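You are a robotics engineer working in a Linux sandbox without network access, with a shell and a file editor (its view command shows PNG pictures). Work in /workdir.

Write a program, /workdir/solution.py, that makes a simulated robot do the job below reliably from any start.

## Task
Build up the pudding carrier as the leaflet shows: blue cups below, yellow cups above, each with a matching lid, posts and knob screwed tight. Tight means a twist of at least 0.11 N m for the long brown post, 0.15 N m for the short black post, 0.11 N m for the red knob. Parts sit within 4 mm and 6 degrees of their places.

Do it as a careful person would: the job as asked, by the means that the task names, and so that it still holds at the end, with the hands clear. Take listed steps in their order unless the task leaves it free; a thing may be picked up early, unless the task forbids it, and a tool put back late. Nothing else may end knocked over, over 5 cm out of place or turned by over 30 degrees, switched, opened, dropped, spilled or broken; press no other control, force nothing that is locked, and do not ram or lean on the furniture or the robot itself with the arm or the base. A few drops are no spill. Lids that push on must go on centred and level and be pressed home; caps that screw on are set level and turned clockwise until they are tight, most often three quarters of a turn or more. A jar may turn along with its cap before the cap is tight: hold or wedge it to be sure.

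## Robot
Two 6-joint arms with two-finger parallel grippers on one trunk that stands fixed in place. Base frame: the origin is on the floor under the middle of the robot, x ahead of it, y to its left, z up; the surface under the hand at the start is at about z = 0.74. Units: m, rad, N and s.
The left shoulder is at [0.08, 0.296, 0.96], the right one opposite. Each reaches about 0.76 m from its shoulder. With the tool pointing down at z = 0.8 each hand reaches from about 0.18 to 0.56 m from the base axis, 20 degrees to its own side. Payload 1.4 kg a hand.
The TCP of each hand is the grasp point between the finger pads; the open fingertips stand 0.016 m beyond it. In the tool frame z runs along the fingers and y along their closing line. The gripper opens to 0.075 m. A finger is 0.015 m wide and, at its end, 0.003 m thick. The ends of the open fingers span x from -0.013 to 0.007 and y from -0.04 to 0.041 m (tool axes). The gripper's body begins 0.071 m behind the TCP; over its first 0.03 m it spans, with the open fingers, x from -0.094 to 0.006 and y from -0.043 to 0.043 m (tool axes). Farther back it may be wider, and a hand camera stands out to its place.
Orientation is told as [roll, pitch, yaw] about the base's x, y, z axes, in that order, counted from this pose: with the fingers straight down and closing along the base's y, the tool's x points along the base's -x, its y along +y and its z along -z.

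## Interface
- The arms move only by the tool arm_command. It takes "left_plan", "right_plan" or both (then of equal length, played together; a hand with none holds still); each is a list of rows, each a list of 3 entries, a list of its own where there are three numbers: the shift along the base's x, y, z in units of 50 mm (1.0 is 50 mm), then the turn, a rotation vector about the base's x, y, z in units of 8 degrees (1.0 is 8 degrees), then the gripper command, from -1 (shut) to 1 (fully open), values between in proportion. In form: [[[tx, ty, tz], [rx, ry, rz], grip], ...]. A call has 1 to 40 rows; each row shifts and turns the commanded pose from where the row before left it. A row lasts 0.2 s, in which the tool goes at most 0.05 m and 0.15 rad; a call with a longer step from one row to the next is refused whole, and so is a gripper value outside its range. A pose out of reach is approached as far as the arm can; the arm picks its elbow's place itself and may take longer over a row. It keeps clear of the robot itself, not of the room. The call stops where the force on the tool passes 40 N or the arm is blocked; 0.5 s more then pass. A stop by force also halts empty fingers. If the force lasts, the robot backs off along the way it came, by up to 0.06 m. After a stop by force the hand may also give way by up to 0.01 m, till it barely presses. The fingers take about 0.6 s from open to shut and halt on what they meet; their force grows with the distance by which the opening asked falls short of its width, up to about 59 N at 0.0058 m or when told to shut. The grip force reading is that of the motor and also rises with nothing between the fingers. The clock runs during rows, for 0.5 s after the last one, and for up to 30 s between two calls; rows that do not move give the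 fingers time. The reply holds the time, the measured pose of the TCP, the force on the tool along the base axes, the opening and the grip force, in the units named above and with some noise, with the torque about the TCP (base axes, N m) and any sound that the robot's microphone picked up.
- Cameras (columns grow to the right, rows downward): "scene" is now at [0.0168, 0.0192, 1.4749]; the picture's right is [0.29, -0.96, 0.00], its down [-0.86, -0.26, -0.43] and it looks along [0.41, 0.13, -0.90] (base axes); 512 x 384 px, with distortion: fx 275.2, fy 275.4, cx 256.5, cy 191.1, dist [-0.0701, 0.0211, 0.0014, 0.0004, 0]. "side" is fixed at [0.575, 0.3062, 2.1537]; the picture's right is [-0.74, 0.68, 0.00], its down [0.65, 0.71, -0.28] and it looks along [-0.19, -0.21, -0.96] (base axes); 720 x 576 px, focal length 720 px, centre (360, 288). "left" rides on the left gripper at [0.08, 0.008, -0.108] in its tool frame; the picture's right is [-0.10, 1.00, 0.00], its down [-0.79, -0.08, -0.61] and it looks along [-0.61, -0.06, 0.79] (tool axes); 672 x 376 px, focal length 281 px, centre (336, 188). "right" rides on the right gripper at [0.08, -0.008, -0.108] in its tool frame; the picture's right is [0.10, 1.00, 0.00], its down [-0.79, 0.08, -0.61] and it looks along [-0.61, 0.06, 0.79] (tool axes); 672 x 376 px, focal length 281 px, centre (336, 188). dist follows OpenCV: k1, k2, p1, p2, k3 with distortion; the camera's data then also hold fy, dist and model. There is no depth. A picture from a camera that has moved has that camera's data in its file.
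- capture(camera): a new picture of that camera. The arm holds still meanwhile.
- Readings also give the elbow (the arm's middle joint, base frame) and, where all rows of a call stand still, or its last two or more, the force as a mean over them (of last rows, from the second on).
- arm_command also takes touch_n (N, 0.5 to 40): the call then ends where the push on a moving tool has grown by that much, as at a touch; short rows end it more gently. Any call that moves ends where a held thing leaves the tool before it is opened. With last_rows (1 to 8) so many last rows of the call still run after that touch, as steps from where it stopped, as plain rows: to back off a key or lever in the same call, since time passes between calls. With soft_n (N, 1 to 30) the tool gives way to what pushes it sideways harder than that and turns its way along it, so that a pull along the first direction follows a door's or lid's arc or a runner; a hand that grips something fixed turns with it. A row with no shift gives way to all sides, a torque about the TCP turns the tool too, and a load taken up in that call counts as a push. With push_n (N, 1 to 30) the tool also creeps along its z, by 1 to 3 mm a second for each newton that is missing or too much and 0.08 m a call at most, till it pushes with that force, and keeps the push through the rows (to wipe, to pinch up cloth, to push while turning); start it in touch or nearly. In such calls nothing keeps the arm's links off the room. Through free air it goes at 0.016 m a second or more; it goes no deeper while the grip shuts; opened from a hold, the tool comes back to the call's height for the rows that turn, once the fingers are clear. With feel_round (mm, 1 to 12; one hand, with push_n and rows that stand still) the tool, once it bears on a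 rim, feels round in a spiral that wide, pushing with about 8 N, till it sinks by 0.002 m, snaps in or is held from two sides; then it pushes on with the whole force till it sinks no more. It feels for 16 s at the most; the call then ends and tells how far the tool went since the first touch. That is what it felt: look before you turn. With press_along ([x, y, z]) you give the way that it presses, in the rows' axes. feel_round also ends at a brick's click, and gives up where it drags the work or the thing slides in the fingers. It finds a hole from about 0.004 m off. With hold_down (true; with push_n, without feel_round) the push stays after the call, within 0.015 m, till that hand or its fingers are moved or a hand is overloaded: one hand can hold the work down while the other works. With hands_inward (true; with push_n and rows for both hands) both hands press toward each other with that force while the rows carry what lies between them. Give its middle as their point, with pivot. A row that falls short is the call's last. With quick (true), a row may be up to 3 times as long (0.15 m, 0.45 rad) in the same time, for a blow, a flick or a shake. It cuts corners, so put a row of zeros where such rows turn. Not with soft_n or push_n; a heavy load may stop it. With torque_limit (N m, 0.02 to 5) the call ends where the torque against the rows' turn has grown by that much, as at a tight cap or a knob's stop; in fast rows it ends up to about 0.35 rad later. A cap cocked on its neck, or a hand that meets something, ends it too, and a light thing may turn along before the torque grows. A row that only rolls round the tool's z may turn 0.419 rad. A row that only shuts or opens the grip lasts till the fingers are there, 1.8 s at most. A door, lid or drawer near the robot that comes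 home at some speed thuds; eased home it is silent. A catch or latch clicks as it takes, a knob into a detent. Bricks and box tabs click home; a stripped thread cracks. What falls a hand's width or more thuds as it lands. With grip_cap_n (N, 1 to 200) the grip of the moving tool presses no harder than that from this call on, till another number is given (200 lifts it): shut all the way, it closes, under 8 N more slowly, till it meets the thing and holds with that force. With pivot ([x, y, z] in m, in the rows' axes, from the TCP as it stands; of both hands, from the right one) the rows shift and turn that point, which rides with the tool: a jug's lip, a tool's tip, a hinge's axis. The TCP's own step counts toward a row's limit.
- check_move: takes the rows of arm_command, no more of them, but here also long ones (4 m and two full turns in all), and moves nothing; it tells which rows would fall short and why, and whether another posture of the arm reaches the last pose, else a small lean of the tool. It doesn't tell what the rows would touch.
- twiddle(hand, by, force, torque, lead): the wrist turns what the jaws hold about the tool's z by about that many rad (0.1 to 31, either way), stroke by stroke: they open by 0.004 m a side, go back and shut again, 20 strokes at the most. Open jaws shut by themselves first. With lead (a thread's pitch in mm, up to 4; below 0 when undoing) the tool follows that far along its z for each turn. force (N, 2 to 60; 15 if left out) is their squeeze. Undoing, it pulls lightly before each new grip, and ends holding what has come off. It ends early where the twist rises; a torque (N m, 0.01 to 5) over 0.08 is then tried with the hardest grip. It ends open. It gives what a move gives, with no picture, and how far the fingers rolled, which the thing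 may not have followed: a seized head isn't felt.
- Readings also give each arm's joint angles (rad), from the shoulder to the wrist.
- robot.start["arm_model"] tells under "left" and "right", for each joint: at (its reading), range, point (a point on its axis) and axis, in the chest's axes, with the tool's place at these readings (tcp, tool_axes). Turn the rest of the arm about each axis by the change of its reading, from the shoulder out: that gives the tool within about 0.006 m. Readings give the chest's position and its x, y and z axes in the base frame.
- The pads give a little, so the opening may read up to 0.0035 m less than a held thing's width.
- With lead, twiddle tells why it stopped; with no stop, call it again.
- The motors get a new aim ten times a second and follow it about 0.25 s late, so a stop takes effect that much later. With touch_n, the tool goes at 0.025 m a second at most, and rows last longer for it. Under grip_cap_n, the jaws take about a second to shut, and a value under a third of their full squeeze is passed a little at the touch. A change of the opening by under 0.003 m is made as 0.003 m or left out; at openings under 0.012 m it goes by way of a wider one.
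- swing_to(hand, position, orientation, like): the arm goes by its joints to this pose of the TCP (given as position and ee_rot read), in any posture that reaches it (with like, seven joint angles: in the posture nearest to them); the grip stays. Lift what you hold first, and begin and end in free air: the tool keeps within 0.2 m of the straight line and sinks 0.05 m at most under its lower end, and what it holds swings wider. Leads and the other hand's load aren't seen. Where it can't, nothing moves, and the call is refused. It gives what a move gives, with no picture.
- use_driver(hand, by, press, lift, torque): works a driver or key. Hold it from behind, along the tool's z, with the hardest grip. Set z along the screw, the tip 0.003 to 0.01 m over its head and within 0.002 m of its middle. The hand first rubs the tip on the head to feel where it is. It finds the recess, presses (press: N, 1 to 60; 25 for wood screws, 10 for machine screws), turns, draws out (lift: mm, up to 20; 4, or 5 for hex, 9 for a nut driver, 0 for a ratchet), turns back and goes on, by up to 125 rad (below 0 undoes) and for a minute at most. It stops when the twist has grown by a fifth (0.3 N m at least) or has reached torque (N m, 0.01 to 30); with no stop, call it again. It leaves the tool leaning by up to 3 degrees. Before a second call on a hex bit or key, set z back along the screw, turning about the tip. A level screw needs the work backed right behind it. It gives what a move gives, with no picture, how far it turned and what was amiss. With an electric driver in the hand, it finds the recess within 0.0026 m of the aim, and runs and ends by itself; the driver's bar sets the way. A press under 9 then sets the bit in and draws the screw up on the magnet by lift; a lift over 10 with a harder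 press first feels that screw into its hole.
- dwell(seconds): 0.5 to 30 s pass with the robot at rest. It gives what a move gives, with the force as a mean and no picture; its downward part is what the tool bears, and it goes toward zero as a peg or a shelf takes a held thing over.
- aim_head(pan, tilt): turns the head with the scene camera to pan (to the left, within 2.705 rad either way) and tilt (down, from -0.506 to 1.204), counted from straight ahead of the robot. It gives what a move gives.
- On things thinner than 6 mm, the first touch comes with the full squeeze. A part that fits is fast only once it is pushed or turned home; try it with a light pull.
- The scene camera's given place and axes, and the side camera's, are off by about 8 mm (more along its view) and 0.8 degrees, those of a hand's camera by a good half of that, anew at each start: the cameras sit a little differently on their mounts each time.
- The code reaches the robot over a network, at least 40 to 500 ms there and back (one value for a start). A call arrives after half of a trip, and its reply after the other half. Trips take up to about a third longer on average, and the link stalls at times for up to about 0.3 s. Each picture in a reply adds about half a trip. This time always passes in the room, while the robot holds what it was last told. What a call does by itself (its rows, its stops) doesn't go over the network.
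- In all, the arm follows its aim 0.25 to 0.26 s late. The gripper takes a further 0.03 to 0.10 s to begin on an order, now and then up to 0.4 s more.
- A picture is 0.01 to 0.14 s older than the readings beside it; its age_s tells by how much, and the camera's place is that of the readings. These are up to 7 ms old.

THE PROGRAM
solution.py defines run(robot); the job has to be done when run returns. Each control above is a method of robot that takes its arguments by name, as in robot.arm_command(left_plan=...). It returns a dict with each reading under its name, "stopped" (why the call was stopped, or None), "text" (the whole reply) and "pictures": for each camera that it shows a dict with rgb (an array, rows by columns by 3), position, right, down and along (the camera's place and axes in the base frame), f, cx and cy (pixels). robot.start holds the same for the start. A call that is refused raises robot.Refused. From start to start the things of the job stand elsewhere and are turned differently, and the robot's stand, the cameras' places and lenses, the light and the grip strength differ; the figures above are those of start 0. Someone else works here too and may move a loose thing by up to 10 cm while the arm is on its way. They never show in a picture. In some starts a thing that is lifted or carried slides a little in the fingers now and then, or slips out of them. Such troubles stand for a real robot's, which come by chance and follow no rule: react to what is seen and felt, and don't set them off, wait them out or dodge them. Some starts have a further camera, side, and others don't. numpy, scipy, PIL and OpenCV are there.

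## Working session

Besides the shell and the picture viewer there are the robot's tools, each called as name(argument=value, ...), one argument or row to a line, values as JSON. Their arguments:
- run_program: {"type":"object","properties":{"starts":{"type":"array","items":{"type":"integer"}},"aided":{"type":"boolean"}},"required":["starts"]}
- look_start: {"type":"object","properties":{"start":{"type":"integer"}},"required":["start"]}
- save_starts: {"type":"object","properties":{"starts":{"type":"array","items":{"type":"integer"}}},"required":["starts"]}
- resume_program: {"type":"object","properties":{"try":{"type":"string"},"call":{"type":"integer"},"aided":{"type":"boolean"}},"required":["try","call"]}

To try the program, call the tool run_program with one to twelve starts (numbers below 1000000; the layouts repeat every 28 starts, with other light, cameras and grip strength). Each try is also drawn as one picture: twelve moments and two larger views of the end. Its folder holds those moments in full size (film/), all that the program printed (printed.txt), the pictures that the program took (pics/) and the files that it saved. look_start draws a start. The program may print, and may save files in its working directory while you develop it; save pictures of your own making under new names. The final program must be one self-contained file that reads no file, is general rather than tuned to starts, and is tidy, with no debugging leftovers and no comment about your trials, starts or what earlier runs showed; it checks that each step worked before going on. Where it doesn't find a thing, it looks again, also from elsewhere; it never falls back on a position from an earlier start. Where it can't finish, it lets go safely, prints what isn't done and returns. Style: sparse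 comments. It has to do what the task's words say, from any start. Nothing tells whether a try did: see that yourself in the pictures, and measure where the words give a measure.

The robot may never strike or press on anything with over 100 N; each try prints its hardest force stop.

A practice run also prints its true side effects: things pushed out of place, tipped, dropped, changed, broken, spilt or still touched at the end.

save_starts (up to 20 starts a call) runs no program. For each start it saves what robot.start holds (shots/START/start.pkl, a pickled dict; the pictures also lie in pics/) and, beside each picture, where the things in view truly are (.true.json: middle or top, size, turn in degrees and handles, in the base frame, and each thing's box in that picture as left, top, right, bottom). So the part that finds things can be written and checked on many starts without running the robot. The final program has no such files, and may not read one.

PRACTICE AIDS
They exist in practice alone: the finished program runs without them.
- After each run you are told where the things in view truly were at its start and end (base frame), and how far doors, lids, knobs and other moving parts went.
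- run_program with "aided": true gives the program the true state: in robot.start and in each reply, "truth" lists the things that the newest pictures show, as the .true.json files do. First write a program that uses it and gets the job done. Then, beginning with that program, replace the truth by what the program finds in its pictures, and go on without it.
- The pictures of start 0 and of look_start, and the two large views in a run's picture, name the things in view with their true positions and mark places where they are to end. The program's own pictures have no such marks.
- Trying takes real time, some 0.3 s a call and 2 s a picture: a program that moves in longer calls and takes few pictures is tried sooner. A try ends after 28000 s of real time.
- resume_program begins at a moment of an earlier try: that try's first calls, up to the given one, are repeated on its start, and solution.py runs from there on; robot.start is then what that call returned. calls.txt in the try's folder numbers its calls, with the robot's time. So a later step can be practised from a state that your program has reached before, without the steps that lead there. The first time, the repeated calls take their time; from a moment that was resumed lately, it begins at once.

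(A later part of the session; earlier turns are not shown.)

```bash
cd /workdir && cat src/job.py src/handle.py
```

```text
from screw import *

PATIENCE = 14
SNUGLY, ALLOWED = (0.003, 4 * DEGREE, 2.5 * DEGREE), (0.004, 6 * DEGREE, 6 * DEGREE)


class Place:
    """A place in the carrier, on the thing in the place under it. rim: the height of a rim round it;
    tip: that of a stud through it; rest: that at which its part lands on the stud; twist: how it is tightened, if at all."""

    def __init__(self, name, under=None, at=(0, 0, 0), rim=0.0, tip=0.0, rest=0.001, twist=None):
        self.name, self.under, self.at, self.rim, self.tip, self.rest, self.twist = name, under, at, rim, tip, rest, twist
        self.thing, self.tight, self.amiss, self.tries = None, False, False, 0

    def site(self):
        return (self.under.thing.pose if self.under.thing else self.under.site()) @ pose(None, self.at)

    @property
    def done(self):
        return self.thing is not None and (self.tight or not self.twist)

    def errors(self):
        """How far its thing is off sideways and in height, how it leans and, if that matters, how it is turned."""
        D, fold = inv(self.site()) @ self.thing.pose, 2 * np.pi / (self.thing.kind.folds or np.inf)
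        turn = (np.arctan2(D[1, 0], D[0, 0]) + fold / 2) % fold - fold / 2 if fold else 0.0
        return np.array([np.hypot(*D[:2, 3]), D[2, 3], tilt_of(D), turn])

    def holds(self, distance, lean, turn):
        return (np.abs(self.errors()) < (distance, distance - 0.0005 if self.done else 0.008, lean, turn)).all()


def leaflet(base):
    """The places in the order of the leaflet, those of a kind together."""
    def level(colour, plate, height):
        cups = [Place(colour + " cup", plate, (*centre / 1000, height), rim=0.0065) for centre in RING_CENTRES]
        return cups + [Place(colour + " lid", cup, (0, 0, 0.036), rim=0.006) for cup in cups]

    tier = Place("tier", base, (0, 0, 0.085), tip=0.032)
    return [Place("long post", base, (0, 0, 0.013), tip=0.012, rest=0.004, twist=Twist(0.11, 0.25, 60, push=8)), *level("blue", base, 0.013),
            tier, *level("yellow", tier, 0.003),
            Place("short post", base, (0, 0, 0.105), tip=0.012, rest=0.004, twist=Twist(0.15, 0.2, 60)),
            Place("knob", base, (0, 0, 0.169), tip=0.012, rest=0.006, twist=Twist(0.11, 0.175, 32))]


class Job(Fitter):
    def __init__(self, robot):
        super().__init__(robot)
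        self.ground = Place("base")
        self.places, self.reachable = leaflet(self.ground), {}
        self.inspected = True

    def next_place(self):
        """Of the places of a kind, the far ones are filled first."""
        empty = [p for p in self.places if not p.done]
        return max((p for p in empty if p.name == empty[0].name), key=lambda p: p.site()[0, 3], default=None)

    def spare_parts(self):
        return self.loose(*(p.name for p in self.places if not p.thing))

    def from_post(self, thing):
        return np.hypot(*(thing.middle - self.base.middle)[:2])

    def outlook(self, thing):
        """The last place that a thing may go to, and the things as they will stand by then."""
        empty = [p for p in self.places if not p.thing]
        last = max(i for i, p in enumerate(empty) if p.name == thing.kind.name)
        return empty[last].site(), self.world.things + [Thing(KINDS[p.name], p.site(), None) for p in empty[:last]]

    def gets_cut_off(self, thing):
        """Whether the growing carrier would make a thing harder to get at than it is now."""
        goal, later = self.outlook(thing)
        known = np.linalg.norm(thing.middle - self.reachable.get(thing, 0)) < 0.01
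        if known or self.from_post(thing) > 0.25 or len(later) == len(self.world.things):
            return False
        with self.planner.imagining(later, -0.002):
            then = self.planner.route(thing, goal).cost
        if then > REGRASP_COST + 1 and self.planner.route(thing, goal, later).cost + 1 < then:
            return True
        if np.isfinite(then):
            self.reachable[thing] = thing.middle
        return False

    def look_ahead(self, place):
        """Puts aside what lies on the carrier and what the carrier would put out of reach."""
        for thing in sorted(self.spare_parts(), key=lambda t: -t.middle[2]):
            if thing in self.world.things:
                if self.from_post(thing) < BASE.radius and thing.kind.name != place.name or self.gets_cut_off(thing):
                    say("stage", thing.kind.name, thing.middle)  #dev
                    self.move_aside(thing)

    def move_aside(self, thing):
        thing, leg = self.take(thing, lambda t: self.route(t, *self.outlook(t)))
        self.set_down(self.drives[leg.hand], thing, lambda: leg.end)
        self.look(leg.hand)

    def route(self, thing, goal, later=None):
        leg = self.planner.route(thing, goal, later)
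        if not leg:
            self.make_room(thing, goal)
            raise Setback(f"the {thing.kind.name} can't be gripped where it lies")
        return leg

    def make_room(self, thing, goal):
        """For a thing that no grip reaches: looks again, moves what is in the way, or else makes do with less room."""
        hand = self.nearer_hand(thing.middle)
        if self.planner.clearance(hand, self.world.arms[hand].q[None], MAX_OPENING)[0] < 0.005:
            self.withdraw(self.drives[hand])
        self.look_anew(hand, thing)
        if thing not in self.world.things or self.planner.route(thing, goal):
            return
        for other in sorted(self.spare_parts(), key=lambda t: np.linalg.norm(t.middle - thing.middle)):
            if other is not thing and cdist([other.middle], [thing.middle, goal[:3, 3]]).min() < other.shape.radius + 0.13:
                with self.planner.imagining([t for t in self.world.things if t is not other]):
                    in_the_way = self.planner.route(thing, goal)
                if in_the_way and self.planner.route(other, *self.outlook(other)):
                    self.move_aside(other)
                    return
        self.planner.slack = min(self.planner.slack + 0.002, 0.006)

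    def choose(self, place):
        """The loose part that is best brought to a place."""
        self.search(lambda: self.loose(place.name))
        things = sorted(self.loose(place.name), key=lambda t: (self.from_post(t) > BASE.radius, self.planner.taking_cost(t)))
        if not things:
            raise Setback(f"no {place.name} is to be seen", 4)
        return next((t for t in things if len(things) > 1 and self.planner.route(t, place.site())), things[0])

    def bring(self, place):
        """Gets a part into a hand, held so that it can be left at its place."""
        for _ in range(5):
            goal = place.site()
            thing, leg = self.take(self.choose(place), lambda t: self.route(t, goal))
            if leg.end is goal:
                return self.drives[leg.hand], thing
            self.set_down(self.drives[leg.hand], thing, lambda: leg.end)
            self.look(leg.hand)
        raise Setback(f"the {place.name} can't be got into the right grip")

    def fill(self, place):
        drive, thing = self.bring(place)
        if place.tip:
            self.slide_on(drive, thing, place.site, place.tip, place.rest, place.under.thing)
        else:
            self.set_down(drive, thing, place.site, place.rim, place.under.thing)
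            self.jostled(0.0005, 0.005, 0.05)
            if not place.under.thing.kind.folds:
                self.world.loosen(place.under.thing, [0.0007, 0.0007, 0], 0)
        place.thing, place.tries, self.planner.slack = thing, place.tries + 1, 0.0
        self.look(drive.hand)
        say("  set", place.name, self.seen(thing), getattr(thing.fit, "score", 0), place.errors() * (1000, 1000, 57.3, 57.3), (thing.pose - place.site())[:3, 3] * 1000)  #dev
        if not self.sits(place, SNUGLY if place.tries < 3 else ALLOWED, [drive.hand] * 2):
            self.vacate(place)
            raise Setback(f"the {place.name} doesn't sit in its place")

    def sits(self, place, limits, hands):
        """Whether a part is seen to sit in its place, in the last picture or in a new one from each of some hands."""
        thing = place.thing
        for hand in [None, *hands]:
            if hand:
                self.park(other_than(hand))
                self.look_anew(hand, thing)
                say("  again", place.name, self.seen(thing), getattr(thing.fit, "score", 0), place.errors() * (1000, 1000, 57.3, 57.3))  #dev
            if self.seen(thing) and place.holds(*limits):
                self.seat(place)
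                return True
        return False

    def seat(self, place):
        """What sits in its place is level, and a stud centres it."""
        sideways, height = 0.0004 if place.tip else 1, 0.0005 if place.done else 1
        self.world.pin(place.thing, place.under.thing, pose(None, place.at), [sideways, sideways, height, 0.006, 0.006, 9])
        place.thing.settled, place.amiss = True, False

    def vacate(self, place):
        """A part that is out of its place counts as loose again, and so does what is on it."""
        for above in self.places:
            if above.under is place and above.thing:
                self.vacate(above)
        thing, place.thing, place.tight = place.thing, None, False
        self.world.hand_over(thing, None)
        if thing.seen_at < self.world.clock - 2:
            self.missed_at = thing.middle
            self.world.forget(thing)

    def covered(self, place):
        """Whether a part is screwed tight or shut in by later ones."""
        return place.tight or any(p.thing for p in self.places[self.places.index(place) + 1:] if place.tip or p.name == "tier")

    def missed(self, place, times):
        """Whether a part that should show has failed to in more than so many pictures."""
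        return place.thing is not None and place.thing.misses > times and not self.covered(place)

    def inspect(self):
        """Looks the carrier over from both sides, and more closely at whatever seems amiss."""
        filled = [p for p in self.places if p.thing]
        top = np.r_[self.base.middle[:2], max((p.thing.middle[2] for p in filled if p.rim), default=BOARD)]
        for hand, side in SIDE.items():
            self.park(other_than(hand))
            self.view_from(hand, top, [0.2, 0.24], lambda sight: 4 * (1 - sight @ unit((0.5, -0.7 * side, -0.8))), self.world.things)
        say("inspect", [(p.name, p.thing.misses, self.world.clock - p.thing.seen_at, (p.errors() * (1000, 1000, 57.3, 57.3)).round(1).tolist()) for p in filled])  #dev
        for place in filled:
            thing = place.thing
            if thing and (self.missed(place, 1) or not place.holds(*ALLOWED)):
                hand, thing.misses, thing.settled = self.nearer_hand(thing.middle - self.base.middle), 0, bool(place.tip)
                if self.sits(place, ALLOWED, [hand, other_than(hand), hand]) or not self.missed(place, 1) and place.holds(*ALLOWED):
                    thing.settled = True
                elif self.covered(place):
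                    place.amiss = True
                else:
                    self.vacate(place)
                thing.misses = 0

    def recover(self):
        """Empties the hands and gets them clear."""
        for hand, drive in self.drives.items():
            thing = self.planner.held_by(hand)
            if thing:
                drive.send([], 3, touching=True, expect=[""])
                self.look(hand)
                if self.seen(thing) or drive.arm.width > thing.held_width - 0.004:
                    drive.follow(self.planner.lifting(hand, LIFT), speed=GENTLE, touching=True)
                    self.put_aside(drive, thing)
                    continue
                self.missed_at = thing.middle
                self.world.forget(thing)
            if drive.grip == -1:
                drive.open(opening_for(drive.arm.width))
            if self.planner.clearance(hand, drive.arm.q[None], drive.arm.width)[0] < 0.012:
                self.withdraw(drive)

    def step(self):
        """Does the next thing that there is to do; tells whether there was one."""
        if self.ground.thing is None:
            self.survey()
            self.ground.thing = self.base
            return True
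        place = self.next_place()
        if not self.inspected or any(self.missed(p, 5) for p in self.places):
            self.inspected = True
            self.inspect()
        elif place is None:
            return False
        elif place.thing is None:
            if self.missed_at is not None:
                self.search(lambda: not self.world.wanted())
            self.look_ahead(place)
            self.fill(place)
            self.inspected = not (place.rim and self.next_place() and self.next_place().tip)
        else:
            self.screw(place.thing, place.site, place.twist)
            place.tight = True
            self.seat(place)
            self.inspected = self.next_place() is not None
        return True

    def build(self):
        """Goes on step by step, till all is done or too many steps in a row have brought nothing new."""
        troubled, record, patience = False, 0, PATIENCE
        while patience > 0:
            progress = sum(p.done + (p.thing is not None) for p in self.places)
            record, patience = (progress, PATIENCE) if progress > record else (record, patience - 1)
            try:
                if troubled:
                    near = any(np.linalg.norm((arm.tool[:3, 3] - self.world.home)[:2]) < 0.16 for arm in self.world.arms.values())
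                    self.inspected &= not (near and any(p.thing and p.rim for p in self.places))
                    self.recover()
                troubled = False
                if not self.step():
                    break
                self.robot.checkpoint(self)  #dev
            except Exception as setback:
                print("Setback:", setback)
                say("SETBACK", setback if isinstance(setback, Setback) else __import__("traceback").format_exc())  #dev
                troubled, patience = True, patience + 1 - getattr(setback, "weight", 1)

    def finish(self):
        """Leaves the hands empty and clear, and tells what isn't done."""
            self.recover()
        for action, hand in itertools.product((self.lower, self.park), SIDE):
                action(hand)
        undone = [f"the {p.name} is " + ("not tight" if p.thing and not p.done else "not in its place")
                  for p in self.places if not p.done or p.amiss]
        print("Not done: " + "; ".join(undone) if undone else "The pudding carrier is built.")


def run(robot):
    job = Job(robot)
    job.build()
    job.finish()
from look import *


def gap_between(A, B):
    """How far apart two poses of a round thing are, and by what angle their axes differ."""
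    return np.linalg.norm(A[:3, 3] - B[:3, 3]), np.arccos(np.clip(A[:3, 2] @ B[:3, 2], -1, 1))


class Handler(Scout):
    """Takes things up and sets them down."""

    def refind(self, thing, camera):
        """Looks at a thing again; it may turn out to lie elsewhere."""
        middle = thing.middle
        self.look(camera)
        if thing in self.world.things:
            return thing
        near = [t for t in self.loose(thing.kind.name) if np.linalg.norm(t.middle - middle) < 0.13]
        if not near:
            self.missed_at = middle
            raise Setback(f"the {thing.kind.name} has gone from its place")
        return min(near, key=lambda t: np.linalg.norm(t.middle - middle))

    def take(self, thing, plan):
        """Takes a thing up by the leg that plan(thing) gives; returns the thing and the leg."""
        for _ in range(5):
            leg, planned = plan(thing), thing.pose
            say("take", thing.kind.name, leg.hand, thing.middle, "cost", leg.cost, "tilt", tilt_of(thing.pose) / DEGREE, "tool", leg and 180 - tilt_of(thing.pose @ leg.hold) / DEGREE, leg and leg.end[:3, 3])  #dev
            drive = self.drives[leg.hand]
            self.park(other_than(leg.hand))
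            self.travel(leg.hand, drive.arm.joints(backed(thing.pose @ leg.hold, STAND_OFF))[0], leg.opening)
            for distance in (0.022, 0):
                seen = self.refind(thing, leg.hand)
                shift, lean = gap_between(seen.pose, planned)
                gap = self.planner.clearance(leg.hand, drive.arm.joints(seen.pose @ leg.hold)[0][None], leg.opening, [seen])[0]
                if seen is not thing or shift > 0.012 or lean > 0.25 or gap < -0.0025:
                    thing = seen
                    if not distance:
                        self.withdraw(drive)
                    break
                drive.go(backed(thing.pose @ leg.hold, distance))
            else:
                self.grasp(drive, thing, leg)
                return thing, leg
        raise Setback(f"the {thing.kind.name} doesn't stay where it is")

    def grasp(self, drive, thing, leg):
        world, arm = self.world, drive.arm
        drive.home_in(thing.pose @ leg.hold, within=(0.002, 0.002, 0.0015), tries=3)
        width = drive.close(thing.kind.force)
        self.planner.failures.append(arm.tool)
        say("  closed", width * 1000, "left", drive.left * 1000)  #dev
        if not -0.005 < width - leg.width < 0.003:
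            drive.open(leg.opening)
            world.loosen(thing, 0.005, 0.15)
            thing.sightings = int(bool(thing.kind.folds))
            self.withdraw(drive)
            self.look(leg.hand)
            raise Setback(f"the grip missed the {thing.kind.name}")
        thing.taken_from, thing.held_width, drive.load = thing.pose, width, thing.kind.weight
        world.hand_over(thing, arm)
        self.centre_in_hand(thing, leg.hold)
        drive.follow(self.planner.lifting(leg.hand, LIFT), speed=GENTLE)
        self.check_hold(drive, thing)
        self.planner.failures.pop()

    def centre_in_hand(self, thing, hold):
        """The shutting fingers shift a thing to their middle and square it to their pads."""
        band = np.array([0, 0, apply(hold, (0, 0, 0.006))[2]])
        point, axis = apply(thing.T, band), thing.T[:3, 2]
        R = exp_rot(np.cross(axis, unit(axis * (1, 0, 1)))) @ thing.T[:3, :3]
        thing.T = pose(R, point * (1, 0, 1) - R @ band)
        lever = adjoint(pose(None, band))
        self.world.P[thing.slot, thing.slot] += lever @ spread_of(0.0012, [0.04, 0.04, 0.04 * bool(thing.kind.folds)]) @ lever.T

    def check_hold(self, drive, thing):
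        """Measures how a thing sits in the hand, and that it still does. The other hand looks too if it stands by."""
        self.look(drive.hand)
        if not self.seen(thing) and drive.arm.width < thing.held_width - 0.004:
            raise Setback(f"the {thing.kind.name} has slipped from the fingers")
        if not self.parked(other_than(drive.hand)):
            say("  own", self.seen(thing), between(np.eye(4), thing.T) * 1000, np.sqrt(np.diag(self.world.spread(thing, drive.arm))) * 1000)  #dev
            self.look(other_than(drive.hand), [t for t in self.world.things if not t.loose])
        say("  in hand", self.seen(thing), getattr(thing.fit, "score", 0), between(np.eye(4), thing.T) * 1000, np.sqrt(np.diag(self.world.spread(thing, drive.arm))) * 1000)  #dev

    def withdraw(self, drive):
        """Draws an empty hand back or up, or another way if that leaves it more room."""
        tool = drive.arm.tool
        ways = unit(box(*[(0, -1, 1)] * 3) + 0.7 * (UP - tool[:3, 2]))
        paths = [drive.straight(backed(tool, 0.045)), self.planner.lifting(drive.hand, 0.045)]
        paths += [drive.straight(shifted(tool, 0.045 * way)) for way in ways]
        rooms = [-1 if path is None else np.minimum(self.planner.clearance(drive.hand, path, drive.arm.width), 0.003).mean() - 0.0007 * (k > 1)
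                 for k, path in enumerate(paths)]
        drive.follow(paths[np.argmax(rooms)], speed=GENTLE, expect=["reach"])

    def let_go(self, drive, thing, parent=None):
        drive.open(opening_for(drive.arm.width))
        self.world.hand_over(thing, parent)
        self.withdraw(drive)
        self.world.loosen(thing, 0.002, [0.05, 0.05, 0.03 * bool(thing.kind.folds)])

    def stand_by(self, drive, thing, q):
        """Posts the other hand where it will see a held thing from the side once the holding arm is at the readings q."""
        hand = other_than(drive.hand)
        with drive.arm.posed(q):
            point, across = apply(thing.pose, (0, 0, 0.012)), drive.arm.tool[:3, 1]
            own = unit(point - drive.arm.camera.pose[:3, 3])
            posts = self.planner.viewpoints(hand, point, [0.22, 0.26, 0.3, 0.34],
                                            lambda sight: 2 * (sight @ across) ** 2 + 3 * (sight @ own) ** 2)
        self.go_to_any(hand, [q for q in posts[:20] if self.planner.clearance(hand, q[None], MAX_OPENING)[0] > 0.015])

    def hover(self, drive, thing, site, height, watched=False):
        """Brings a held thing over the pose site(); gives a function for the tool's pose with the thing some height over it."""
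        for slack in (0, 0.002, 0.004)[:3 if np.hypot(*(site()[:3, 3] - self.world.home)[:2]) > BASE.radius else 2]:
            with self.planner.imagining(None, slack):
                goal = self.planner.leaving(drive.hand, thing, site(), height)
            if goal is not None:
                break
        else:
            raise Setback(f"the {thing.kind.name} can't be set down as it is held")
        turn = inv(site()) @ goal

        def tool(height):
            return shifted(site() @ turn, height * UP) @ inv(thing.T)

        q = drive.arm.joints(tool(height))[0]
        if watched:
            self.stand_by(drive, thing, q)
        self.travel(drive.hand, q)
        self.check_hold(drive, thing)
        return tool

    def set_down(self, drive, thing, site, rim=0.0, parent=None):
        """Lowers a held thing to the pose site(), past a rim of some height, and lets go."""
        tool = self.hover(drive, thing, site, rim + 0.022)
        for attempt in range(3):
            drive.go(tool(rim + 0.006))
            if attempt == 1:
                self.stand_by(drive, thing, drive.arm.q)
            self.check_hold(drive, thing)
            if rim:
                drive.home_in(tool(rim + 0.004), thing.T[:3, 3], (0.0012, 0.0012, 0.003), 5)
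                say("  over", drive.left * 1000)  #dev
            drive.go(tool(-0.002), SLOW, touching=True)
            if (thing.pose - site())[2, 3] > 0.002:
                drive.go(tool(-0.005), SLOW, touching=True)
            say("  down", (thing.pose - site())[:3, 3] * 1000)  #dev
            if (thing.pose - site())[2, 3] < (0.003 if rim and attempt < 2 else 0.008):
                self.let_go(drive, thing, parent)
                return
        raise Setback(f"the {thing.kind.name} doesn't go down into its place")

    def put_aside(self, drive, thing):
        """Gets a held thing out of the hand, on to a free spot or back to where it was."""
        goals = sorted(self.planner.resting_poses(thing, thing.kind.releases), key=tilt_of) + [thing.taken_from]
        for slack, T in itertools.product((0, 0.004), goals):
            with self.planner.imagining(None, slack):
                if self.planner.leaving(drive.hand, thing, T, 0.022) is not None:
                    self.set_down(drive, thing, lambda: T)
                    self.look(drive.hand)
                    return
        raise Setback(f"there is nowhere to put the {thing.kind.name}")

    def lower(self, hand):
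        """Sets down what a hand still holds on whatever is under it."""
        drive, thing = self.drives[hand], self.planner.held_by(hand)
        if thing:
            path = drive.arm.joints(line(drive.arm.tool, shifted(drive.arm.tool, -0.4 * UP), 200))[0]
            gaps = self.planner.clearance(hand, path, drive.arm.width, loaded=True)
            drive.follow(path[:(gaps < min(gaps[0], 0.002) - 0.002).argmax() + 2], speed=SLOW, touching=True, expect=[""])
            self.let_go(drive, thing)
```

```bash
cd /workdir && cat src/look.py src/screw.py src/parts.py
```

```text
from plan import *
from devview import say  #dev

# A hand's first views: the point looked at (from the base, ahead and to the hand's side), the distance and the heading.
SURVEY = (0, 0, 0.26, 0), (0.08, 0.25, 0.27, -0.5), (-0.1, 0.3, 0.26, 0.5), (-0.12, 0.05, 0.25, -0.9), (0, 0, 0.2, -0.8)


class Scout:
    """Gets the arms about and keeps the picture of the world up to date."""

    def __init__(self, robot):
        self.robot, self.world = robot, World()
        self.drives = {hand: Drive(robot, self.world, hand) for hand in SIDE}
        self.planner, self.missed_at, self.sights = Planner(self.world), None, []

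    def loose(self, *names):
        return [t for t in self.world.things if t.kind.name in names and t.loose and t.sightings]

    def seen(self, thing):
        return thing.seen_at == self.world.clock

    def look(self, camera, only=None):
        view = self.world.observe(camera, self.robot.capture(camera=camera)["pictures"][camera], only)
        self.robot.drawn(self.world, view)  #dev
        return view

    def parked(self, hand):
        return np.abs(self.world.arms[hand].q - self.planner.parked[hand]).max() < 0.06

    def park(self, hand):
        if not self.parked(hand):
            self.travel(hand, self.planner.parked[hand], make_way=False)

    def travel(self, hand, q, width=None, make_way=True):
        """Takes an arm through free air to the readings q, with the other arm out of the way if need be."""
        drive, held = self.drives[hand], self.planner.held_by(hand)
        span = max(drive.arm.width, width or 0)
        paths = self.planner.transit(hand, q, span)
        if make_way and (paths is None or len(paths) > 3 and not held) and not self.parked(other_than(hand)):
            self.park(other_than(hand))
            paths = self.planner.transit(hand, q, span)
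        if paths is None:
            raise Setback(f"no free way for the {hand} arm")
        drive.follow(*paths, speed=LOADED if held else BRISK)
        if width and abs(width - drive.opening) > 0.001:
            drive.open(width)

    def go_to_any(self, hand, goals):
        """Takes an empty arm to the first of some readings that there is a free way to; tells whether there was one."""
        for q in goals[:3]:
            paths = self.planner.transit(hand, q, self.world.arms[hand].width)
            if paths is not None:
                self.drives[hand].follow(*paths)
                return True
        return False

    def view_from(self, hand, point, distances, dislike=None, skip=()):
        """Looks at a point with a hand's camera, if there is a place to do so from."""
        if self.go_to_any(hand, self.planner.viewpoints(hand, point, distances, dislike, skip)):
            self.look(hand)

    def look_anew(self, hand, thing):
        """Looks at a thing from another side than the hand's camera has now or has had lately."""
        point, camera = thing.middle, self.world.arms[hand].camera
        used = [unit(point - eye) for target, eye in self.sights[-8:] + [(point, camera.pose[:3, 3])] if np.linalg.norm(target - point) < 0.03]
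        self.view_from(hand, point, [0.18, 0.22, 0.27],
                       lambda sight: 2 * ((sight @ np.transpose(used)) ** 8).max(1) + thing.loose * sight[:, 2], [thing])
        self.sights.append((point, camera.pose[:3, 3]))

    def overview(self, pan=0.0, tilt=1.05):
        self.robot.aim_head(pan=pan, tilt=tilt)
        return self.look("scene")

    def survey(self):
        """Finds the base and the parts. The same pictures tell where the arms truly are."""
        world, planner = self.world, self.planner
        for camera in ("scene", "left", "right"):
            world.observe(camera, self.robot.start["pictures"][camera])
        for hand in SIDE:
            self.park(hand)
        for pan in (0.0, 0.5, -0.5):
            view = self.overview(pan)
            if world.of("base"):
                break
        world.find_board()
        planner.map_paper(view)
        for hand, side in SIDE.items():
            for x, y, far, heading in SURVEY:
                wish = unit([np.cos(heading), side * np.sin(heading), -1.3])
                self.view_from(hand, world.home + (x, side * y, 0.02), [far, far + 0.03], lambda sight: 3 * (1 - sight @ wish), world.things)
            world.find_board()
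            self.confirm(hand)
            self.park(hand)
        if not world.of("base"):
            raise Setback("the base is nowhere to be seen", 4)
        world.find_stand(view)
        self.search(lambda: not world.wanted())

    def nearer_hand(self, point):
        return "left" if point[1] > 0 else "right"

    def confirm(self, hand):
        """Takes a closer look at what has only been glimpsed on a hand's side, and forgets what two such looks don't show."""
        tried = []
        for kind in KINDS.values():
            if sum(t.sightings > 0 for t in self.world.of(kind.name)) > kind.count and self.loose(kind.name):
                min(self.loose(kind.name), key=lambda t: t.fit.score).sightings = 0
        while True:
            glimpsed = [t for t in self.world.things if t.sightings < 2 and t.loose and self.nearer_hand(t.middle) == hand]
            untried = [t for t in glimpsed if sum(np.linalg.norm(t.middle - p) < 0.03 for p in tried) < 2]
            if not untried:
                break
            thing = min(untried, key=lambda t: np.linalg.norm(t.middle - self.world.arms[hand].tool[:3, 3]))
            tried.append(thing.middle)
            self.look_anew(hand, thing)
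        for thing in glimpsed:
            if not thing.sightings:
                self.world.forget(thing)

    def search(self, found):
        """Looks round till found() holds: where a thing was missed, from the head, and then all over the work area."""
        if self.missed_at is not None:
            centre, self.missed_at = np.r_[self.missed_at[:2], BOARD], None
            for far, step in ((0.24, (0, 0, 0)), (0.3, (-0.06, 0.06, 0)), (0.3, (0.06, -0.06, 0))):
                if not found():
                    self.view_from(self.nearer_hand(centre), centre + step, [far, far + 0.04], None, self.world.things)
        if not found():
            for hand in SIDE:
                self.park(hand)
            self.overview()
        for hand, side in SIDE.items():
            spots = [(x, side * y, BOARD) for y in (0.06, 0.26, 0.46) for x in (0.19, 0.35, 0.5, 0.66)]
            for spot in [None, self.world.home + 0.1 * UP, *spots]:
                if found():
                    return
                if spot is not None:
                    self.view_from(hand, np.array(spot), [0.22, 0.26, 0.3], None, self.world.things)
                self.confirm(hand)
            self.park(hand)
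from handle import *

TURNING, TIGHTENING, SNUG = (0.03, 0.11), (0.008, 0.025), 0.07


class Twist:
    """The torque that a part needs and the one aimed at, the grip for it, and a push that keeps the base from turning.
    Each part gets less than the one under it, which would else turn on and take the tier along."""

    def __init__(self, needed, aimed, grip, push=0.0):
        self.needed, self.aimed, self.grip, self.push = needed, aimed, grip, push


class Fitter(Handler):
    """Slides parts over studs and screws them tight."""

    @property
    def base(self):
        return self.world.of("base")[0]

    def jostled(self, shift, turn, tip=0.005):
        """The base isn't fixed, and the tier tips on its stud: whatever touches the carrier may move them."""
        self.world.loosen(self.base, [shift, shift, 0], [0, 0, turn])
        for tier in self.world.of("tier"):
            if tier.placed:
                self.world.loosen(tier, [0.0002, 0.0002, 0.0005], [tip, tip, turn])

    def slide_on(self, drive, thing, site, tip, rest, parent):
        """Lowers a held thing over a stud whose tip is that high over the pose site(), to the height rest, and lets go."""
        tool = self.hover(drive, thing, site, tip + 0.018, watched=True)
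        for attempt in range(6):
            drive.go(tool(tip + 0.006))
            self.check_hold(drive, thing)
            drive.home_in(tool(tip + 0.004), thing.T[:3, 3], (0.0009, 0.0009, 0.0025), 6)
            say("  over", drive.left * 1000, np.sqrt(np.diag(self.world.spread(thing, parent))) * 1000, "turn", between(site(), thing.pose)[3:] / DEGREE)  #dev
            for height in sorted({max(tip - 0.012, rest - 0.004), rest - 0.004}, reverse=True):
                drive.go(tool(height), SLOW, touching=True)
                say("  slid", (thing.pose - site())[:3, 3] * 1000, "turn", between(site(), thing.pose)[3:] / DEGREE)  #dev
                if (thing.pose - site())[2, 3] > max(height, rest) + 0.005:
                    break
            self.jostled(0.001, 0.005)
            self.world.loosen(thing, 0.001, [0.02, 0.02, 0.05 * bool(thing.kind.folds)])
            self.check_hold(drive, thing)
            turn = offset(drive.arm.tool, tool(0))[5] * bool(thing.kind.folds)
            say("  on stud", self.height_on_stud(thing, site(), parent) * 1000, (thing.pose - site())[:3, 3] * 1000, turn / DEGREE, np.sqrt(np.diag(self.world.spread(thing, parent))) * 1000)  #dev
            strict = attempt < 3
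            if self.height_on_stud(thing, site(), parent) < rest + (0.0022 if strict else 0.0035) and abs(turn) < (2 if strict else 4) * DEGREE:
                self.let_go(drive, thing, parent)
                return
        raise Setback(f"the {thing.kind.name} doesn't go over its stud")

    def height_on_stud(self, thing, site, parent):
        """How high a thing is over its place, given that it is centred on it."""
        d, S = -(inv(thing.pose) @ site)[:3, 3], self.world.spread(thing, parent)
        return d[2] - S[2, :2] @ np.linalg.solve(S[:2, :2] + np.eye(2) * 0.0007 ** 2, d[:2])

    def screw(self, thing, site, twist):
        """Turns a thing down its stud to the pose site(), till it stands the twist without giving."""
        strokes, torque = Strokes(self, thing), twist.aimed
        for attempt in range(12):
            if strokes.run_down(twist.push / 2) < 0.7 and attempt:
                torque = max(0.92 * torque, twist.needed + 0.03)
            if strokes.tighten(twist, torque):
                if strokes.turned > 12 or (thing.pose - site())[2, 3] < 0.002:
                    self.withdraw(strokes.drive)
                    return
                strokes.undo(twist.grip)
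        raise Setback(f"the {thing.kind.name} doesn't come tight")


class Strokes:
    """One hand's strokes round an upright part on the carrier; angles count clockwise."""

    def __init__(self, fitter, thing):
        (low, high, self.width), self.fitter, self.thing = thing.kind.bands[0], fitter, thing
        way = fitter.planner.strokes(thing, (low + high) / 2, self.width)
        if not way:
            raise Setback(f"there is no room to turn the {thing.kind.name}")
        hand, first, self.span = way
        say("screw", thing.kind.name, hand, self.span / DEGREE, 180 - tilt_of(first) / DEGREE)  #dev
        self.first, self.drive, self.opening = shifted(first, -thing.pose[:3, 3]), fitter.drives[hand], self.width + 0.014
        self.turned = 0.0
        fitter.park(other_than(hand))
        fitter.travel(hand, self.drive.arm.joints(backed(self.tools(0), SHORT_STAND_OFF))[0], self.opening)
        fitter.look(hand)
        self.drive.go(self.tools(0))

    def tools(self, angles):
        return shifted(swung(self.first, (0, 0, 0), -np.asarray(angles)), self.thing.pose[:3, 3])

    @property
    def angle(self):
        return self.span / 2 - log_rot(self.drive.arm.tool[:3, :3] @ self.tools(self.span / 2)[:3, :3].T)[2]

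    def swing(self, end, speed, **options):
        return self.drive.follow(self.drive.arm.joints(self.tools(np.linspace(self.angle, end, 30)))[0], speed=speed, **options)

    def look(self):
        self.fitter.look(self.drive.hand, [t for t in self.fitter.world.things if t.in_carrier])

    def make(self, start, angle, speed, force, limit, push=0.0):
        """One stroke; gives how far it went and whether the torque passed the limit."""
        fitter, drive = self.fitter, self.drive
        if abs(self.angle - start) > 0.04:
            self.swing(start, BRISK)
        self.look()
        drive.home_in(self.tools(start), within=(0.0015, 0.0015, 0.002), tries=3)
        if abs(drive.close(force) - self.width) > 0.005:
            raise Setback(f"the grip missed the {self.thing.kind.name}")
        if push:
            drive.press(push)
        stopped = self.swing(start + angle, speed, torque_limit=limit, touching=True, expect=[""])
        reached = self.angle - start
        reply = drive.reply  #dev
        self.turned += reached
        drive.open(self.opening)
        fitter.jostled(0.001, 0.012)
        fitter.world.loosen(self.thing, [0.0002, 0.0002, 0.0004], [0.003, 0.003, 0])
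        self.look()
        fitter.robot.stroke(fitter, self, limit, reached, stopped, reply)  #dev
        return reached, bool(stopped) and "torque" in stopped

    def run_down(self, push):
        """Strokes with a grip so light that it slips before the base turns, till two in a row meet resistance; gives their sum."""
        before, snug = self.turned, False
        for _ in range(20):
            reached, resisted = self.make(0, self.span, TURNING, 0.5 / self.width, SNUG, push)
            if snug and resisted and reached < 0.5:
                break
            snug = resisted
        return self.turned - before

    def tighten(self, twist, torque):
        """Slow strokes with a firm grip, till two in a row reach the torque almost at once; tells whether all reached it."""
        gains = []
        for aside in (0, -0.3, 0.3, 0, -0.3):
            reached, resisted = self.make(max(self.span / 2 - 0.2 + aside, 0), 0.4, TIGHTENING, twist.grip, torque, twist.push)
            gains.append(reached)
            if not resisted or len(gains) > 2 and max(gains[-2:]) < 3.5 * DEGREE:
                break
        return resisted

    def undo(self, force):
        """Turns a part that binds high on its thread back off it."""
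        for _ in range(int(self.turned / self.span) + 2):
            self.make(self.span, -self.span, TURNING, force, 0.5)
from geo import *

TABLE, BOARD = 0.74, 0.754
RING_CENTRES = [53.9 * np.array([np.cos(a), np.sin(a)]) for a in np.radians([180, 60, -60])]


def turned(*runs):
    """A solid about the shape's axis, from runs of a paint followed by profile points."""
    return (0, 0), [(r, z, run[0]) for run in runs for r, z in run[1:]]


def rings(paint, z, height):
    return [(c, [(30.35, z, paint), (30.35, z + height, paint), (27.8, z + height, paint), (26, z, paint)]) for c in RING_CENTRES]


def cup_shape(paint):
    return Shape(turned([paint, (0, 0), (22, 0), (24.7, 6), (27, 14), (27.4, 41), (26.7, 42), (24.7, 42), (24, 41)],
                        [PUDDING, (23.8, 33), (0, 33)]))


def lid_shape(paint):
    return Shape(turned([paint, (0, 0), (18, 0), (22, 6), (27.4, 6), (27.4, 8.2), (5.7, 13),
                         (5.7, 15.3), (7.9, 16.3), (7.9, 24.5), (6.4, 26), (0, 26)]))


BASE = Shape(turned([NOTHING, (0, 0), (80, 0)], [BLUE, (80, 10.4), (88.5, 10.4), (88.5, 13)], [WHITE, (86.8, 13)],
                    [STEEL, (3, 13), (3, 23), (1.5, 25), (0, 25)]), *rings(BLUE, 13, 6.5))
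TIER = Shape(turned([YELLOW, (0, 0), (88, 0), (88, 3)], [WHITE, (87.6, 3), (13, 3), (13, 20)], [NOTHING, (3.5, 20), (3.5, 5), (0, 5)]),
             *rings(YELLOW, 3, 6))
LONG_POST = Shape(turned([BROWN, (0, 0), (14, 0), (14, 5), (9, 11.7), (9, 46), (12.4, 50), (12.4, 72)],
                         [STEEL, (3, 72), (3, 102), (1.5, 104), (0, 104)]))
SHORT_POST = Shape(turned([BLACK, (0, 0), (14, 0), (14, 5), (9, 12), (9, 38), (11, 42), (11, 64)],
                          [STEEL, (3, 64), (3, 74), (1.5, 76), (0, 76)]))
KNOB = Shape(turned([RED, (0, 0), (12, 0), (12, 8), (17.6, 11.5), (17.7, 23), (16.3, 25.6), (0, 25.6)]))
LID_FLIP = pose(rot(0, np.pi), (0, 0, 0.0142))


class Kind:
    """leans: how its axis may lean (degrees) on a flat top; perches: how else it may be found, as across an edge;
    flops: leans from which it tips over the right way; bands: (low, high, width) in mm where it may be held, the best first;
    force: how hard; folds: its symmetry, 0 if round."""

    def __init__(self, name, shape, paint, count, weight, leans, perches, bands, force, folds=0, flops=()):
        self.name, self.shape, self.paint, self.count, self.weight = name, shape, paint, count, weight
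        self.leans, self.rests, self.releases = (np.radians([*leans, *more]) for more in ((), perches, flops))
        self.bands, self.force, self.folds = np.array(bands) / 1000, force, folds


KINDS = {kind.name: kind for kind in [
    Kind("base", BASE, WHITE, 1, 0, [0], [], [], 0, folds=3),
    Kind("tier", TIER, WHITE, 1, 2.6, [0], [], [(13, 17, 26)], 35, folds=3),
    Kind("long post", LONG_POST, BROWN, 1, 0.2, [0, 91], [78, 104], [(55, 67, 25), (19, 39, 18)], 25),
    Kind("short post", SHORT_POST, BLACK, 1, 0.2, [0, 93], [80, 108], [(47, 59, 22), (19, 31, 18)], 25),
    Kind("knob", KNOB, RED, 1, 0.1, [0, 63, 90], [180], [(14.5, 19.5, 35.5), (3, 5, 24)], 20, flops=[105]),
    Kind("blue cup", cup_shape(BLUE), BLUE, 3, 1.3, [0, 88], [27, 180], [(20, 38, 55)], 30),
    Kind("yellow cup", cup_shape(YELLOW), YELLOW, 3, 1.3, [0, 88], [27, 180], [(20, 38, 55)], 30),
    Kind("blue lid", lid_shape(BLUE), BLUE, 3, 0.1, [0], [36, 145], [(19, 23, 16), (6.5, 7.5, 55)], 15, flops=[35, 60]),
    Kind("yellow lid", lid_shape(YELLOW), YELLOW, 3, 0.1, [0], [36, 145], [(19, 23, 16), (6.5, 7.5, 55)], 15, flops=[35, 60])]}
```

```bash
cd /workdir && cat src/see.py; cat t.py t_rp2.py; head -c 5000 o1.txt
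```

```text
from body import *


def soft(x):
    return 1 / (1 + np.exp(-np.clip(x, -30, 30)))


def paint_planes(rgb):
    """How well each pixel matches each paint, from 0 to 1."""
    log = np.log(cv2.GaussianBlur(rgb, (0, 0), 0.5) + 8)
    a, b, light = log[..., 0] - log[..., 1], log[..., 1] - log[..., 2], log.max(2)
    blue = soft(-(a + b + 0.1) / 0.07)
    grey, lit = soft((0.4 - a - b) / 0.07) * (1 - blue), soft((light - 4.15) / 0.1)
    yellowish, reddish = soft((0.3 + 0.25 * b - a) / 0.04), soft((0.42 * a - b) / 0.04)
    return {BLUE: blue, YELLOW: soft((b - 0.72) / 0.07) * yellowish, RED: soft((a - 0.55) / 0.06) * reddish,
            BROWN: soft((a - 0.54) / 0.035) * (1 - reddish) * (1 - yellowish),
            WHITE: soft((0.45 - a - b) / 0.05) * (1 - blue) * soft((light - 4.5) / 0.1),
            PUDDING: soft((0.75 - a - b) / 0.07) * (1 - blue) * lit,
            BLACK: grey * (1 - lit), STEEL: grey * lit, DARK: (5.6 - light) * 0.8}


class Edges:
    """Points X on a model's edges, with their pixels, normals, weights and the paints on either side.
    A search adds where each was found, how well the paints match there and how far to trust it."""

    def __init__(self, X, uv, normal, depth, weight, paints):
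        self.X, self.uv, self.normal, self.depth, self.weight, self.paints = X, uv, normal, depth, weight, paints
        self.found = self.match = self.trust = None


class Fit:
    """A pose in the camera's frame with the information H and the pull g that the edges give about it."""

    def __init__(self, T, H, g, edges, miss):
        self.T, self.H, self.g, self.edges, self.miss = T, H, g, edges, miss
        hits = np.minimum(2 * edges.match, 1) * np.exp(-0.5 * (miss / 0.9) ** 2)
        self.count = edges.weight.sum()
        self.share = hits @ edges.weight / self.count
        self.likeness = self.score = self.size = self.rank = 0.0


class View:
    """A picture, with the means to fit models to it."""

    def __init__(self, rgb, lens, camera):
        self.lens, self.camera, self.rgb = lens, camera, rgb
        self.planes = paint_planes(self.rgb)
        self.cover = np.full(self.rgb.shape[:2], 9, np.float32)
        self.doubtful, self.depth, self.spots, self.expected = [], None, None, None

    def add_cover(self, blocks, grow):
        """Notes the depth of the robot's own parts, given as (block, pose in the camera's frame), grown by some pixels."""
        depth = np.full(self.cover[::2, ::2].shape, 9, np.float32)
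        for block, T in blocks:
            X = apply(T, block.points)
            if X[:, 2].max() > 0.02:
                window = tuple(slice(s.start // 2, (s.stop + 1) // 2) for s in self.lens.window(X))
                rays = self.lens.grid[::2, ::2][window]
                if rays.size:
                    depth[window] = np.minimum(depth[window], block.cast(inv(T)[:3, 3], rays @ T[:3, :3].astype(np.float32)))
        depth = depth.repeat(2, 0).repeat(2, 1)[:self.cover.shape[0], :self.cover.shape[1]]
        self.cover = np.minimum(self.cover, cv2.erode(depth, cv2.getStructuringElement(cv2.MORPH_ELLIPSE, (2 * grow + 1,) * 2)))

    def free(self, uv, depth):
        return (sample(self.cover, uv, cv2.INTER_NEAREST) > depth) & self.lens.inside(uv, 1)

    def project(self, T, X, tangents):
        C = apply(T, X)
        uv = self.lens.pixels(C)
        run = self.lens.pixels(C + 1e-4 * tangents @ T[:3, :3].T) - uv
        weight = np.minimum(1, np.linalg.norm(run, axis=1) * C[:, 2] / (1e-4 * self.lens.f[0]))
        return uv, unit(run)[:, ::-1] * [1, -1], C[:, 2], weight

    def edges(self, shape, T, others=()):
        step = 3 * max(apply(T, shape.middle)[2], 0.08) / self.lens.f[0]
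        rows = shape.contours(inv(T)[:3, 3], step)
        seen = self.project(T, rows[:, :3], rows[:, 3:])
        keep = (seen[2] > 0.03) & self.lens.inside(seen[0]) & self.free(seen[0], seen[2])
        rows, (uv, normal, depth, weight) = rows[keep], (a[keep] for a in seen)
        rays = self.lens.rays(np.r_[uv - 0.6 * normal, uv + 0.6 * normal])
        hit, paints, owner = (a.reshape(2, -1) for a in cast_all([(shape, T), *others], rays))
        plain = paints[0] == paints[1]
        keep = (hit.min(0) > depth - 0.004) & ((owner == 0) & (hit < depth + 0.008)).any(0)
        keep &= ~plain | (paints[0] != NOTHING) & (hit.max(0) > hit.min(0) + 0.005)
        weight = weight * np.where(plain | np.isin(paints, (NOTHING, STEEL, WHITE)).all(0), 0.4, 1)
        return Edges(rows[keep, :3], uv[keep], normal[keep], depth[keep], weight[keep], paints[:, keep])

    def finger_edges(self, width, T):
        X, tangents, inward = finger_outline(width)
        uv, normal, depth, weight = self.project(T, X, tangents)
        normal *= -np.sign(((self.lens.pixels(apply(T, X + 1e-4 * inward)) - uv) * normal).sum(1))[:, None]
        return Edges(X, uv, normal, 0 * depth, weight, np.outer([DARK, NOTHING], np.ones(len(X), int)))

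    def search(self, edges, span):
        """Finds for each point the edge in the picture that has the right paints, within span pixels."""
        steps = np.arange(-span - 3, span + 3.1, 0.5)
        points = edges.uv[:, None] + steps[:, None] * edges.normal[:, None]
        level, plain = np.zeros(points.shape[:2], np.float32), edges.paints[0] == edges.paints[1]
        for paint in set(np.unique(edges.paints)) - {NOTHING} | {DARK}:
            sign = (edges.paints[0] == paint).astype(np.float32) - (edges.paints[1] == paint) + 2.5 * (plain & (paint == DARK))
            if sign.any():
                level[sign != 0] += sign[sign != 0, None] * sample(self.planes[paint], points[sign != 0])
        fall = cv2.filter2D(level, -1, np.array([[1, 1, 1, 0, -1, -1, -1]], np.float32) / 3) * self.free(points, edges.depth[:, None])
        fall[plain] = np.abs(fall[plain])
        best = ((fall + 0.05) * np.exp(-0.5 * (steps / (span + 0.5)) ** 2) * (np.abs(steps) <= span)).argmax(1)
        shift, fine = steps[best], np.arange(-2.5, 2.6, 0.5)
        for _ in range(2):
            strip = sample(self.rgb, edges.uv[:, None] + (shift[:, None] + fine)[..., None] * edges.normal[:, None])
            contrast = strip[:, 8] - strip[:, 2]
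            slope = np.maximum(np.einsum("nsc,nc->ns", strip[:, 2:] - strip[:, :-2], unit(contrast)), 0)
            slope = slope ** 2 * np.exp(-0.5 * (fine[1:-1] / 1.3) ** 2)
            shift = shift + slope @ fine[1:-1] / (slope.sum(1) + 1e-6)
        edges.found = edges.uv + shift[:, None] * edges.normal
        edges.match = np.clip((fall[np.arange(len(best)), best] - 0.1) / 0.3, 0, 1)
        edges.trust = np.maximum(edges.match, 0.3 * (span <= 2)) * np.clip(np.linalg.norm(contrast, axis=1) / 20, 0, 1)

    def misses(self, edges, T):
        C = apply(T, edges.X)
        g = edges.normal * self.lens.f / C[:, 2:]
        g = np.c_[g, -(g * C[:, :2]).sum(1) / C[:, 2]] @ T[:3, :3]
        return ((edges.found - self.lens.pixels(C)) * edges.normal).sum(1), np.c_[g, np.cross(edges.X, g)]

    def fit(self, outline, prior, spread, spans, T=None):
        """The likeliest pose of a model whose edges outline(T) gives, from a prior pose with covariance spread."""
        T = prior if T is None else T
        for span in spans:
            edges = outline(T)
            if edges.weight.sum() < 6:
                return None
            self.search(edges, span)
            for last in (False, False, True):
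                miss, J = self.misses(edges, T)
                w = edges.trust * edges.weight / ((1 + (miss / (0.3 * span + 0.2)) ** 2) * (0.5 + span / 6)) ** 2
                H, g = J.T @ (w[:, None] * J), J.T @ (w * miss)
                if not last:
                    T = nudged(prior, spread @ np.linalg.solve(np.eye(6) + H @ spread, g + H @ between(prior, T)))
        return Fit(T, H, g, edges, miss)

    def render(self, shape, T, others=(), margin=0, stride=1):
        """The window round a thing, the paints that show of it there, and where nothing else is expected."""
        window = tuple(slice(s.start, s.stop, stride) for s in self.lens.window(apply(T, shape.hull), margin))
        rays = self.lens.grid[window]
        depth, paint, owner = (a.reshape(rays.shape[:2]) for a in cast_all([(shape, T), *others], rays.reshape(-1, 3)))
        own = (owner == 0) & (depth < self.cover[window])
        return window, paint * own, (owner < 0) & (self.cover[window] > 8)

    def likeness(self, kind, T, others):
        """The share of a thing's pixels that have its paints, less the same paint spilling round it."""
        pixels = self.lens.f[0] * kind.shape.radius / max(apply(T, kind.shape.middle)[2], 0.05)
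        window, paint, empty = self.render(kind.shape, T, others, 8, int(pixels / 14) + 1)
        if (paint > 0).sum() < 12:
            return 0.0
        paints = [p for p in np.unique(paint) if p not in (NOTHING, STEEL)] or [kind.paint]
        weights = np.array([min((paint == p).sum(), 30) + 1 for p in paints])
        shares = [self.planes[p][window][paint == p].sum() / max((paint == p).sum(), 1) for p in paints]
        match = np.exp(np.log(np.add(shares, 0.01)) @ weights / weights.sum())
        near, far = (cv2.dilate((paint > 0).astype(np.uint8), np.ones((k, k))) > 0 for k in (3, 9))
        band = far & ~near & empty
        spill, paper = (self.planes[p][window][band].sum() / (band.sum() + 10) for p in (kind.paint, WHITE))
        return match - 0.7 * spill - 3 * max(paper - 0.55, 0)

    def slide(self, shape, T, span, planes=None):
        """Shifts a thing in the picture by up to span pixels to where its paints fit best; gives pose and score."""
        middle = apply(T, shape.middle)
        stride = int(self.lens.f[0] * shape.reach / max(middle[2], 0.05) / 18) + 1
        uv = self.lens.pixels(apply(T, shape.hull))
        low, high = np.maximum(uv.min(0) - 2 * stride, -span), np.minimum(uv.max(0) + 2 * stride, self.lens.size + span)
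        if (high < low + 3 * stride).any():
            return T, 0.0
        n = int(np.ceil(span / stride))
        grid = np.stack(np.meshgrid(*(np.arange(a - n * stride, b + n * stride, stride) for a, b in zip(low, high))), -1)
        inner = grid[n:-n, n:-n]
        paint = cast_all([(shape, T)], self.lens.rays(inner.reshape(-1, 2)))[1].reshape(inner.shape[:2])
        free, score = self.free(grid, middle[2]), np.zeros((2 * n + 1,) * 2)
        for p in set(np.unique(paint)) - {NOTHING, STEEL}:
            weight = 0.3 if p in (WHITE, PUDDING) else 1
            seen = (sample((planes or self.planes)[p], grid) - 0.4) * free
            score += weight * cv2.matchTemplate(seen, cv2.GaussianBlur((paint == p).astype(np.float32), (0, 0), 0.8), cv2.TM_CCORR)
        y, x = np.unravel_index(score.argmax(), score.shape)
        target = self.lens.rays(self.lens.pixels(middle) + stride * np.array([x - n, y - n]))
        return pose(exp_rot(np.cross(unit(middle), unit(target)))) @ T, score.max() * (stride * middle[2] / self.lens.f[0]) ** 2
from t_rp2 import *
def hook(n,W,view):
    for t in W.things:
        if t.held:
            back=inv(view.camera.pose); arm=t.parent
            c=apply(inv(t.T),(0,0,.006)); hinge=pose(None,apply(t.T,(0,0,c[2])))
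            out=[]
            for a in np.arange(-90,91,15):
                T=back@arm.pose@hinge@pose(rot(1,a*DEGREE))@inv(hinge)@t.T
                f=W.attempt(view,t,T,spread_of(.003,.1))
                if f:
                    D=inv(back@t.pose)@f.T; out.append((f.score,f.count,a,tilt_of(D)/DEGREE,view.likeness(t.kind,f.T,W.others(view,t,f.T))))
            z=[o for o in out if o[2]==0]; far=sorted([o for o in out if o[3]>15 and o[1]>25],reverse=True)[:2]
            print(n,t.kind.name,'own' if view.camera.parent is arm else 'oth','+' if t.seen_at==W.clock else '-','show %.2f'%W.showing(view,t),'|',*['%.2f n%3.0f a%3d d%3.0f L%.2f |'%o for o in z+far])
for a in sys.argv[1:]:
    s,f,l=a.split(':'); print('==',s); replay('030_start'+s,int(f),int(l),hook)
# closed replay of a dev run from a checkpoint: replay(run, first, last) feeds the logged replies to the job
import sys, glob; sys.path.insert(0,'/workdir/src')
from t_cp import *; from devlog import *
import job, look, handle, screw
class Stop(BaseException): pass
_L={}
def dec(d): return {**d,'pictures':{c:pic(p) for c,p in d.get('pictures',{}).items()}}
class R:
    Refused=KeyError
    def __init__(s,L,n,N,drawn): s.L,s.n,s.N,s.hook=L,n,N,drawn; s.start=dec(L[0][2])
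    def note(s,*a,**k): pass
    def checkpoint(s,*a): pass
    def stroke(s,*a): pass
    def drawn(s,W,view): s.hook and s.hook(s.n,W,view)
    def __getattr__(s,name):
        def f(**kw):
            s.n+=1
            if s.n>=min(s.N+1,len(s.L)): raise Stop
            a,k,rep=s.L[s.n]
            if a!=name or sorted(k)!=sorted(kw): print('  diverged at',s.n,a,name); raise Stop
            return dec(rep)
        return f
def replay(run,first,last,drawn=None,say=None):
    if run not in _L: _L.clear(); _L[run]=[r for r in readlog('/workdir/runs/'+run) if not r[0].startswith('note')]
    n=max(k for k in (int(f[-8:-4]) for f in glob.glob('/workdir/runs/%s/cp_*.pkl'%run)) if k<=first)
    J=cp(run,n); r=R(_L[run],n,last,drawn); J.robot=r
    for d in J.drives.values(): d.robot=r
    look.say=job.say=handle.say=screw.say=(lambda *a: print(r.n,*a)) if say else (lambda *a:None)
    try: J.build()
    except Stop: pass
    return J
```

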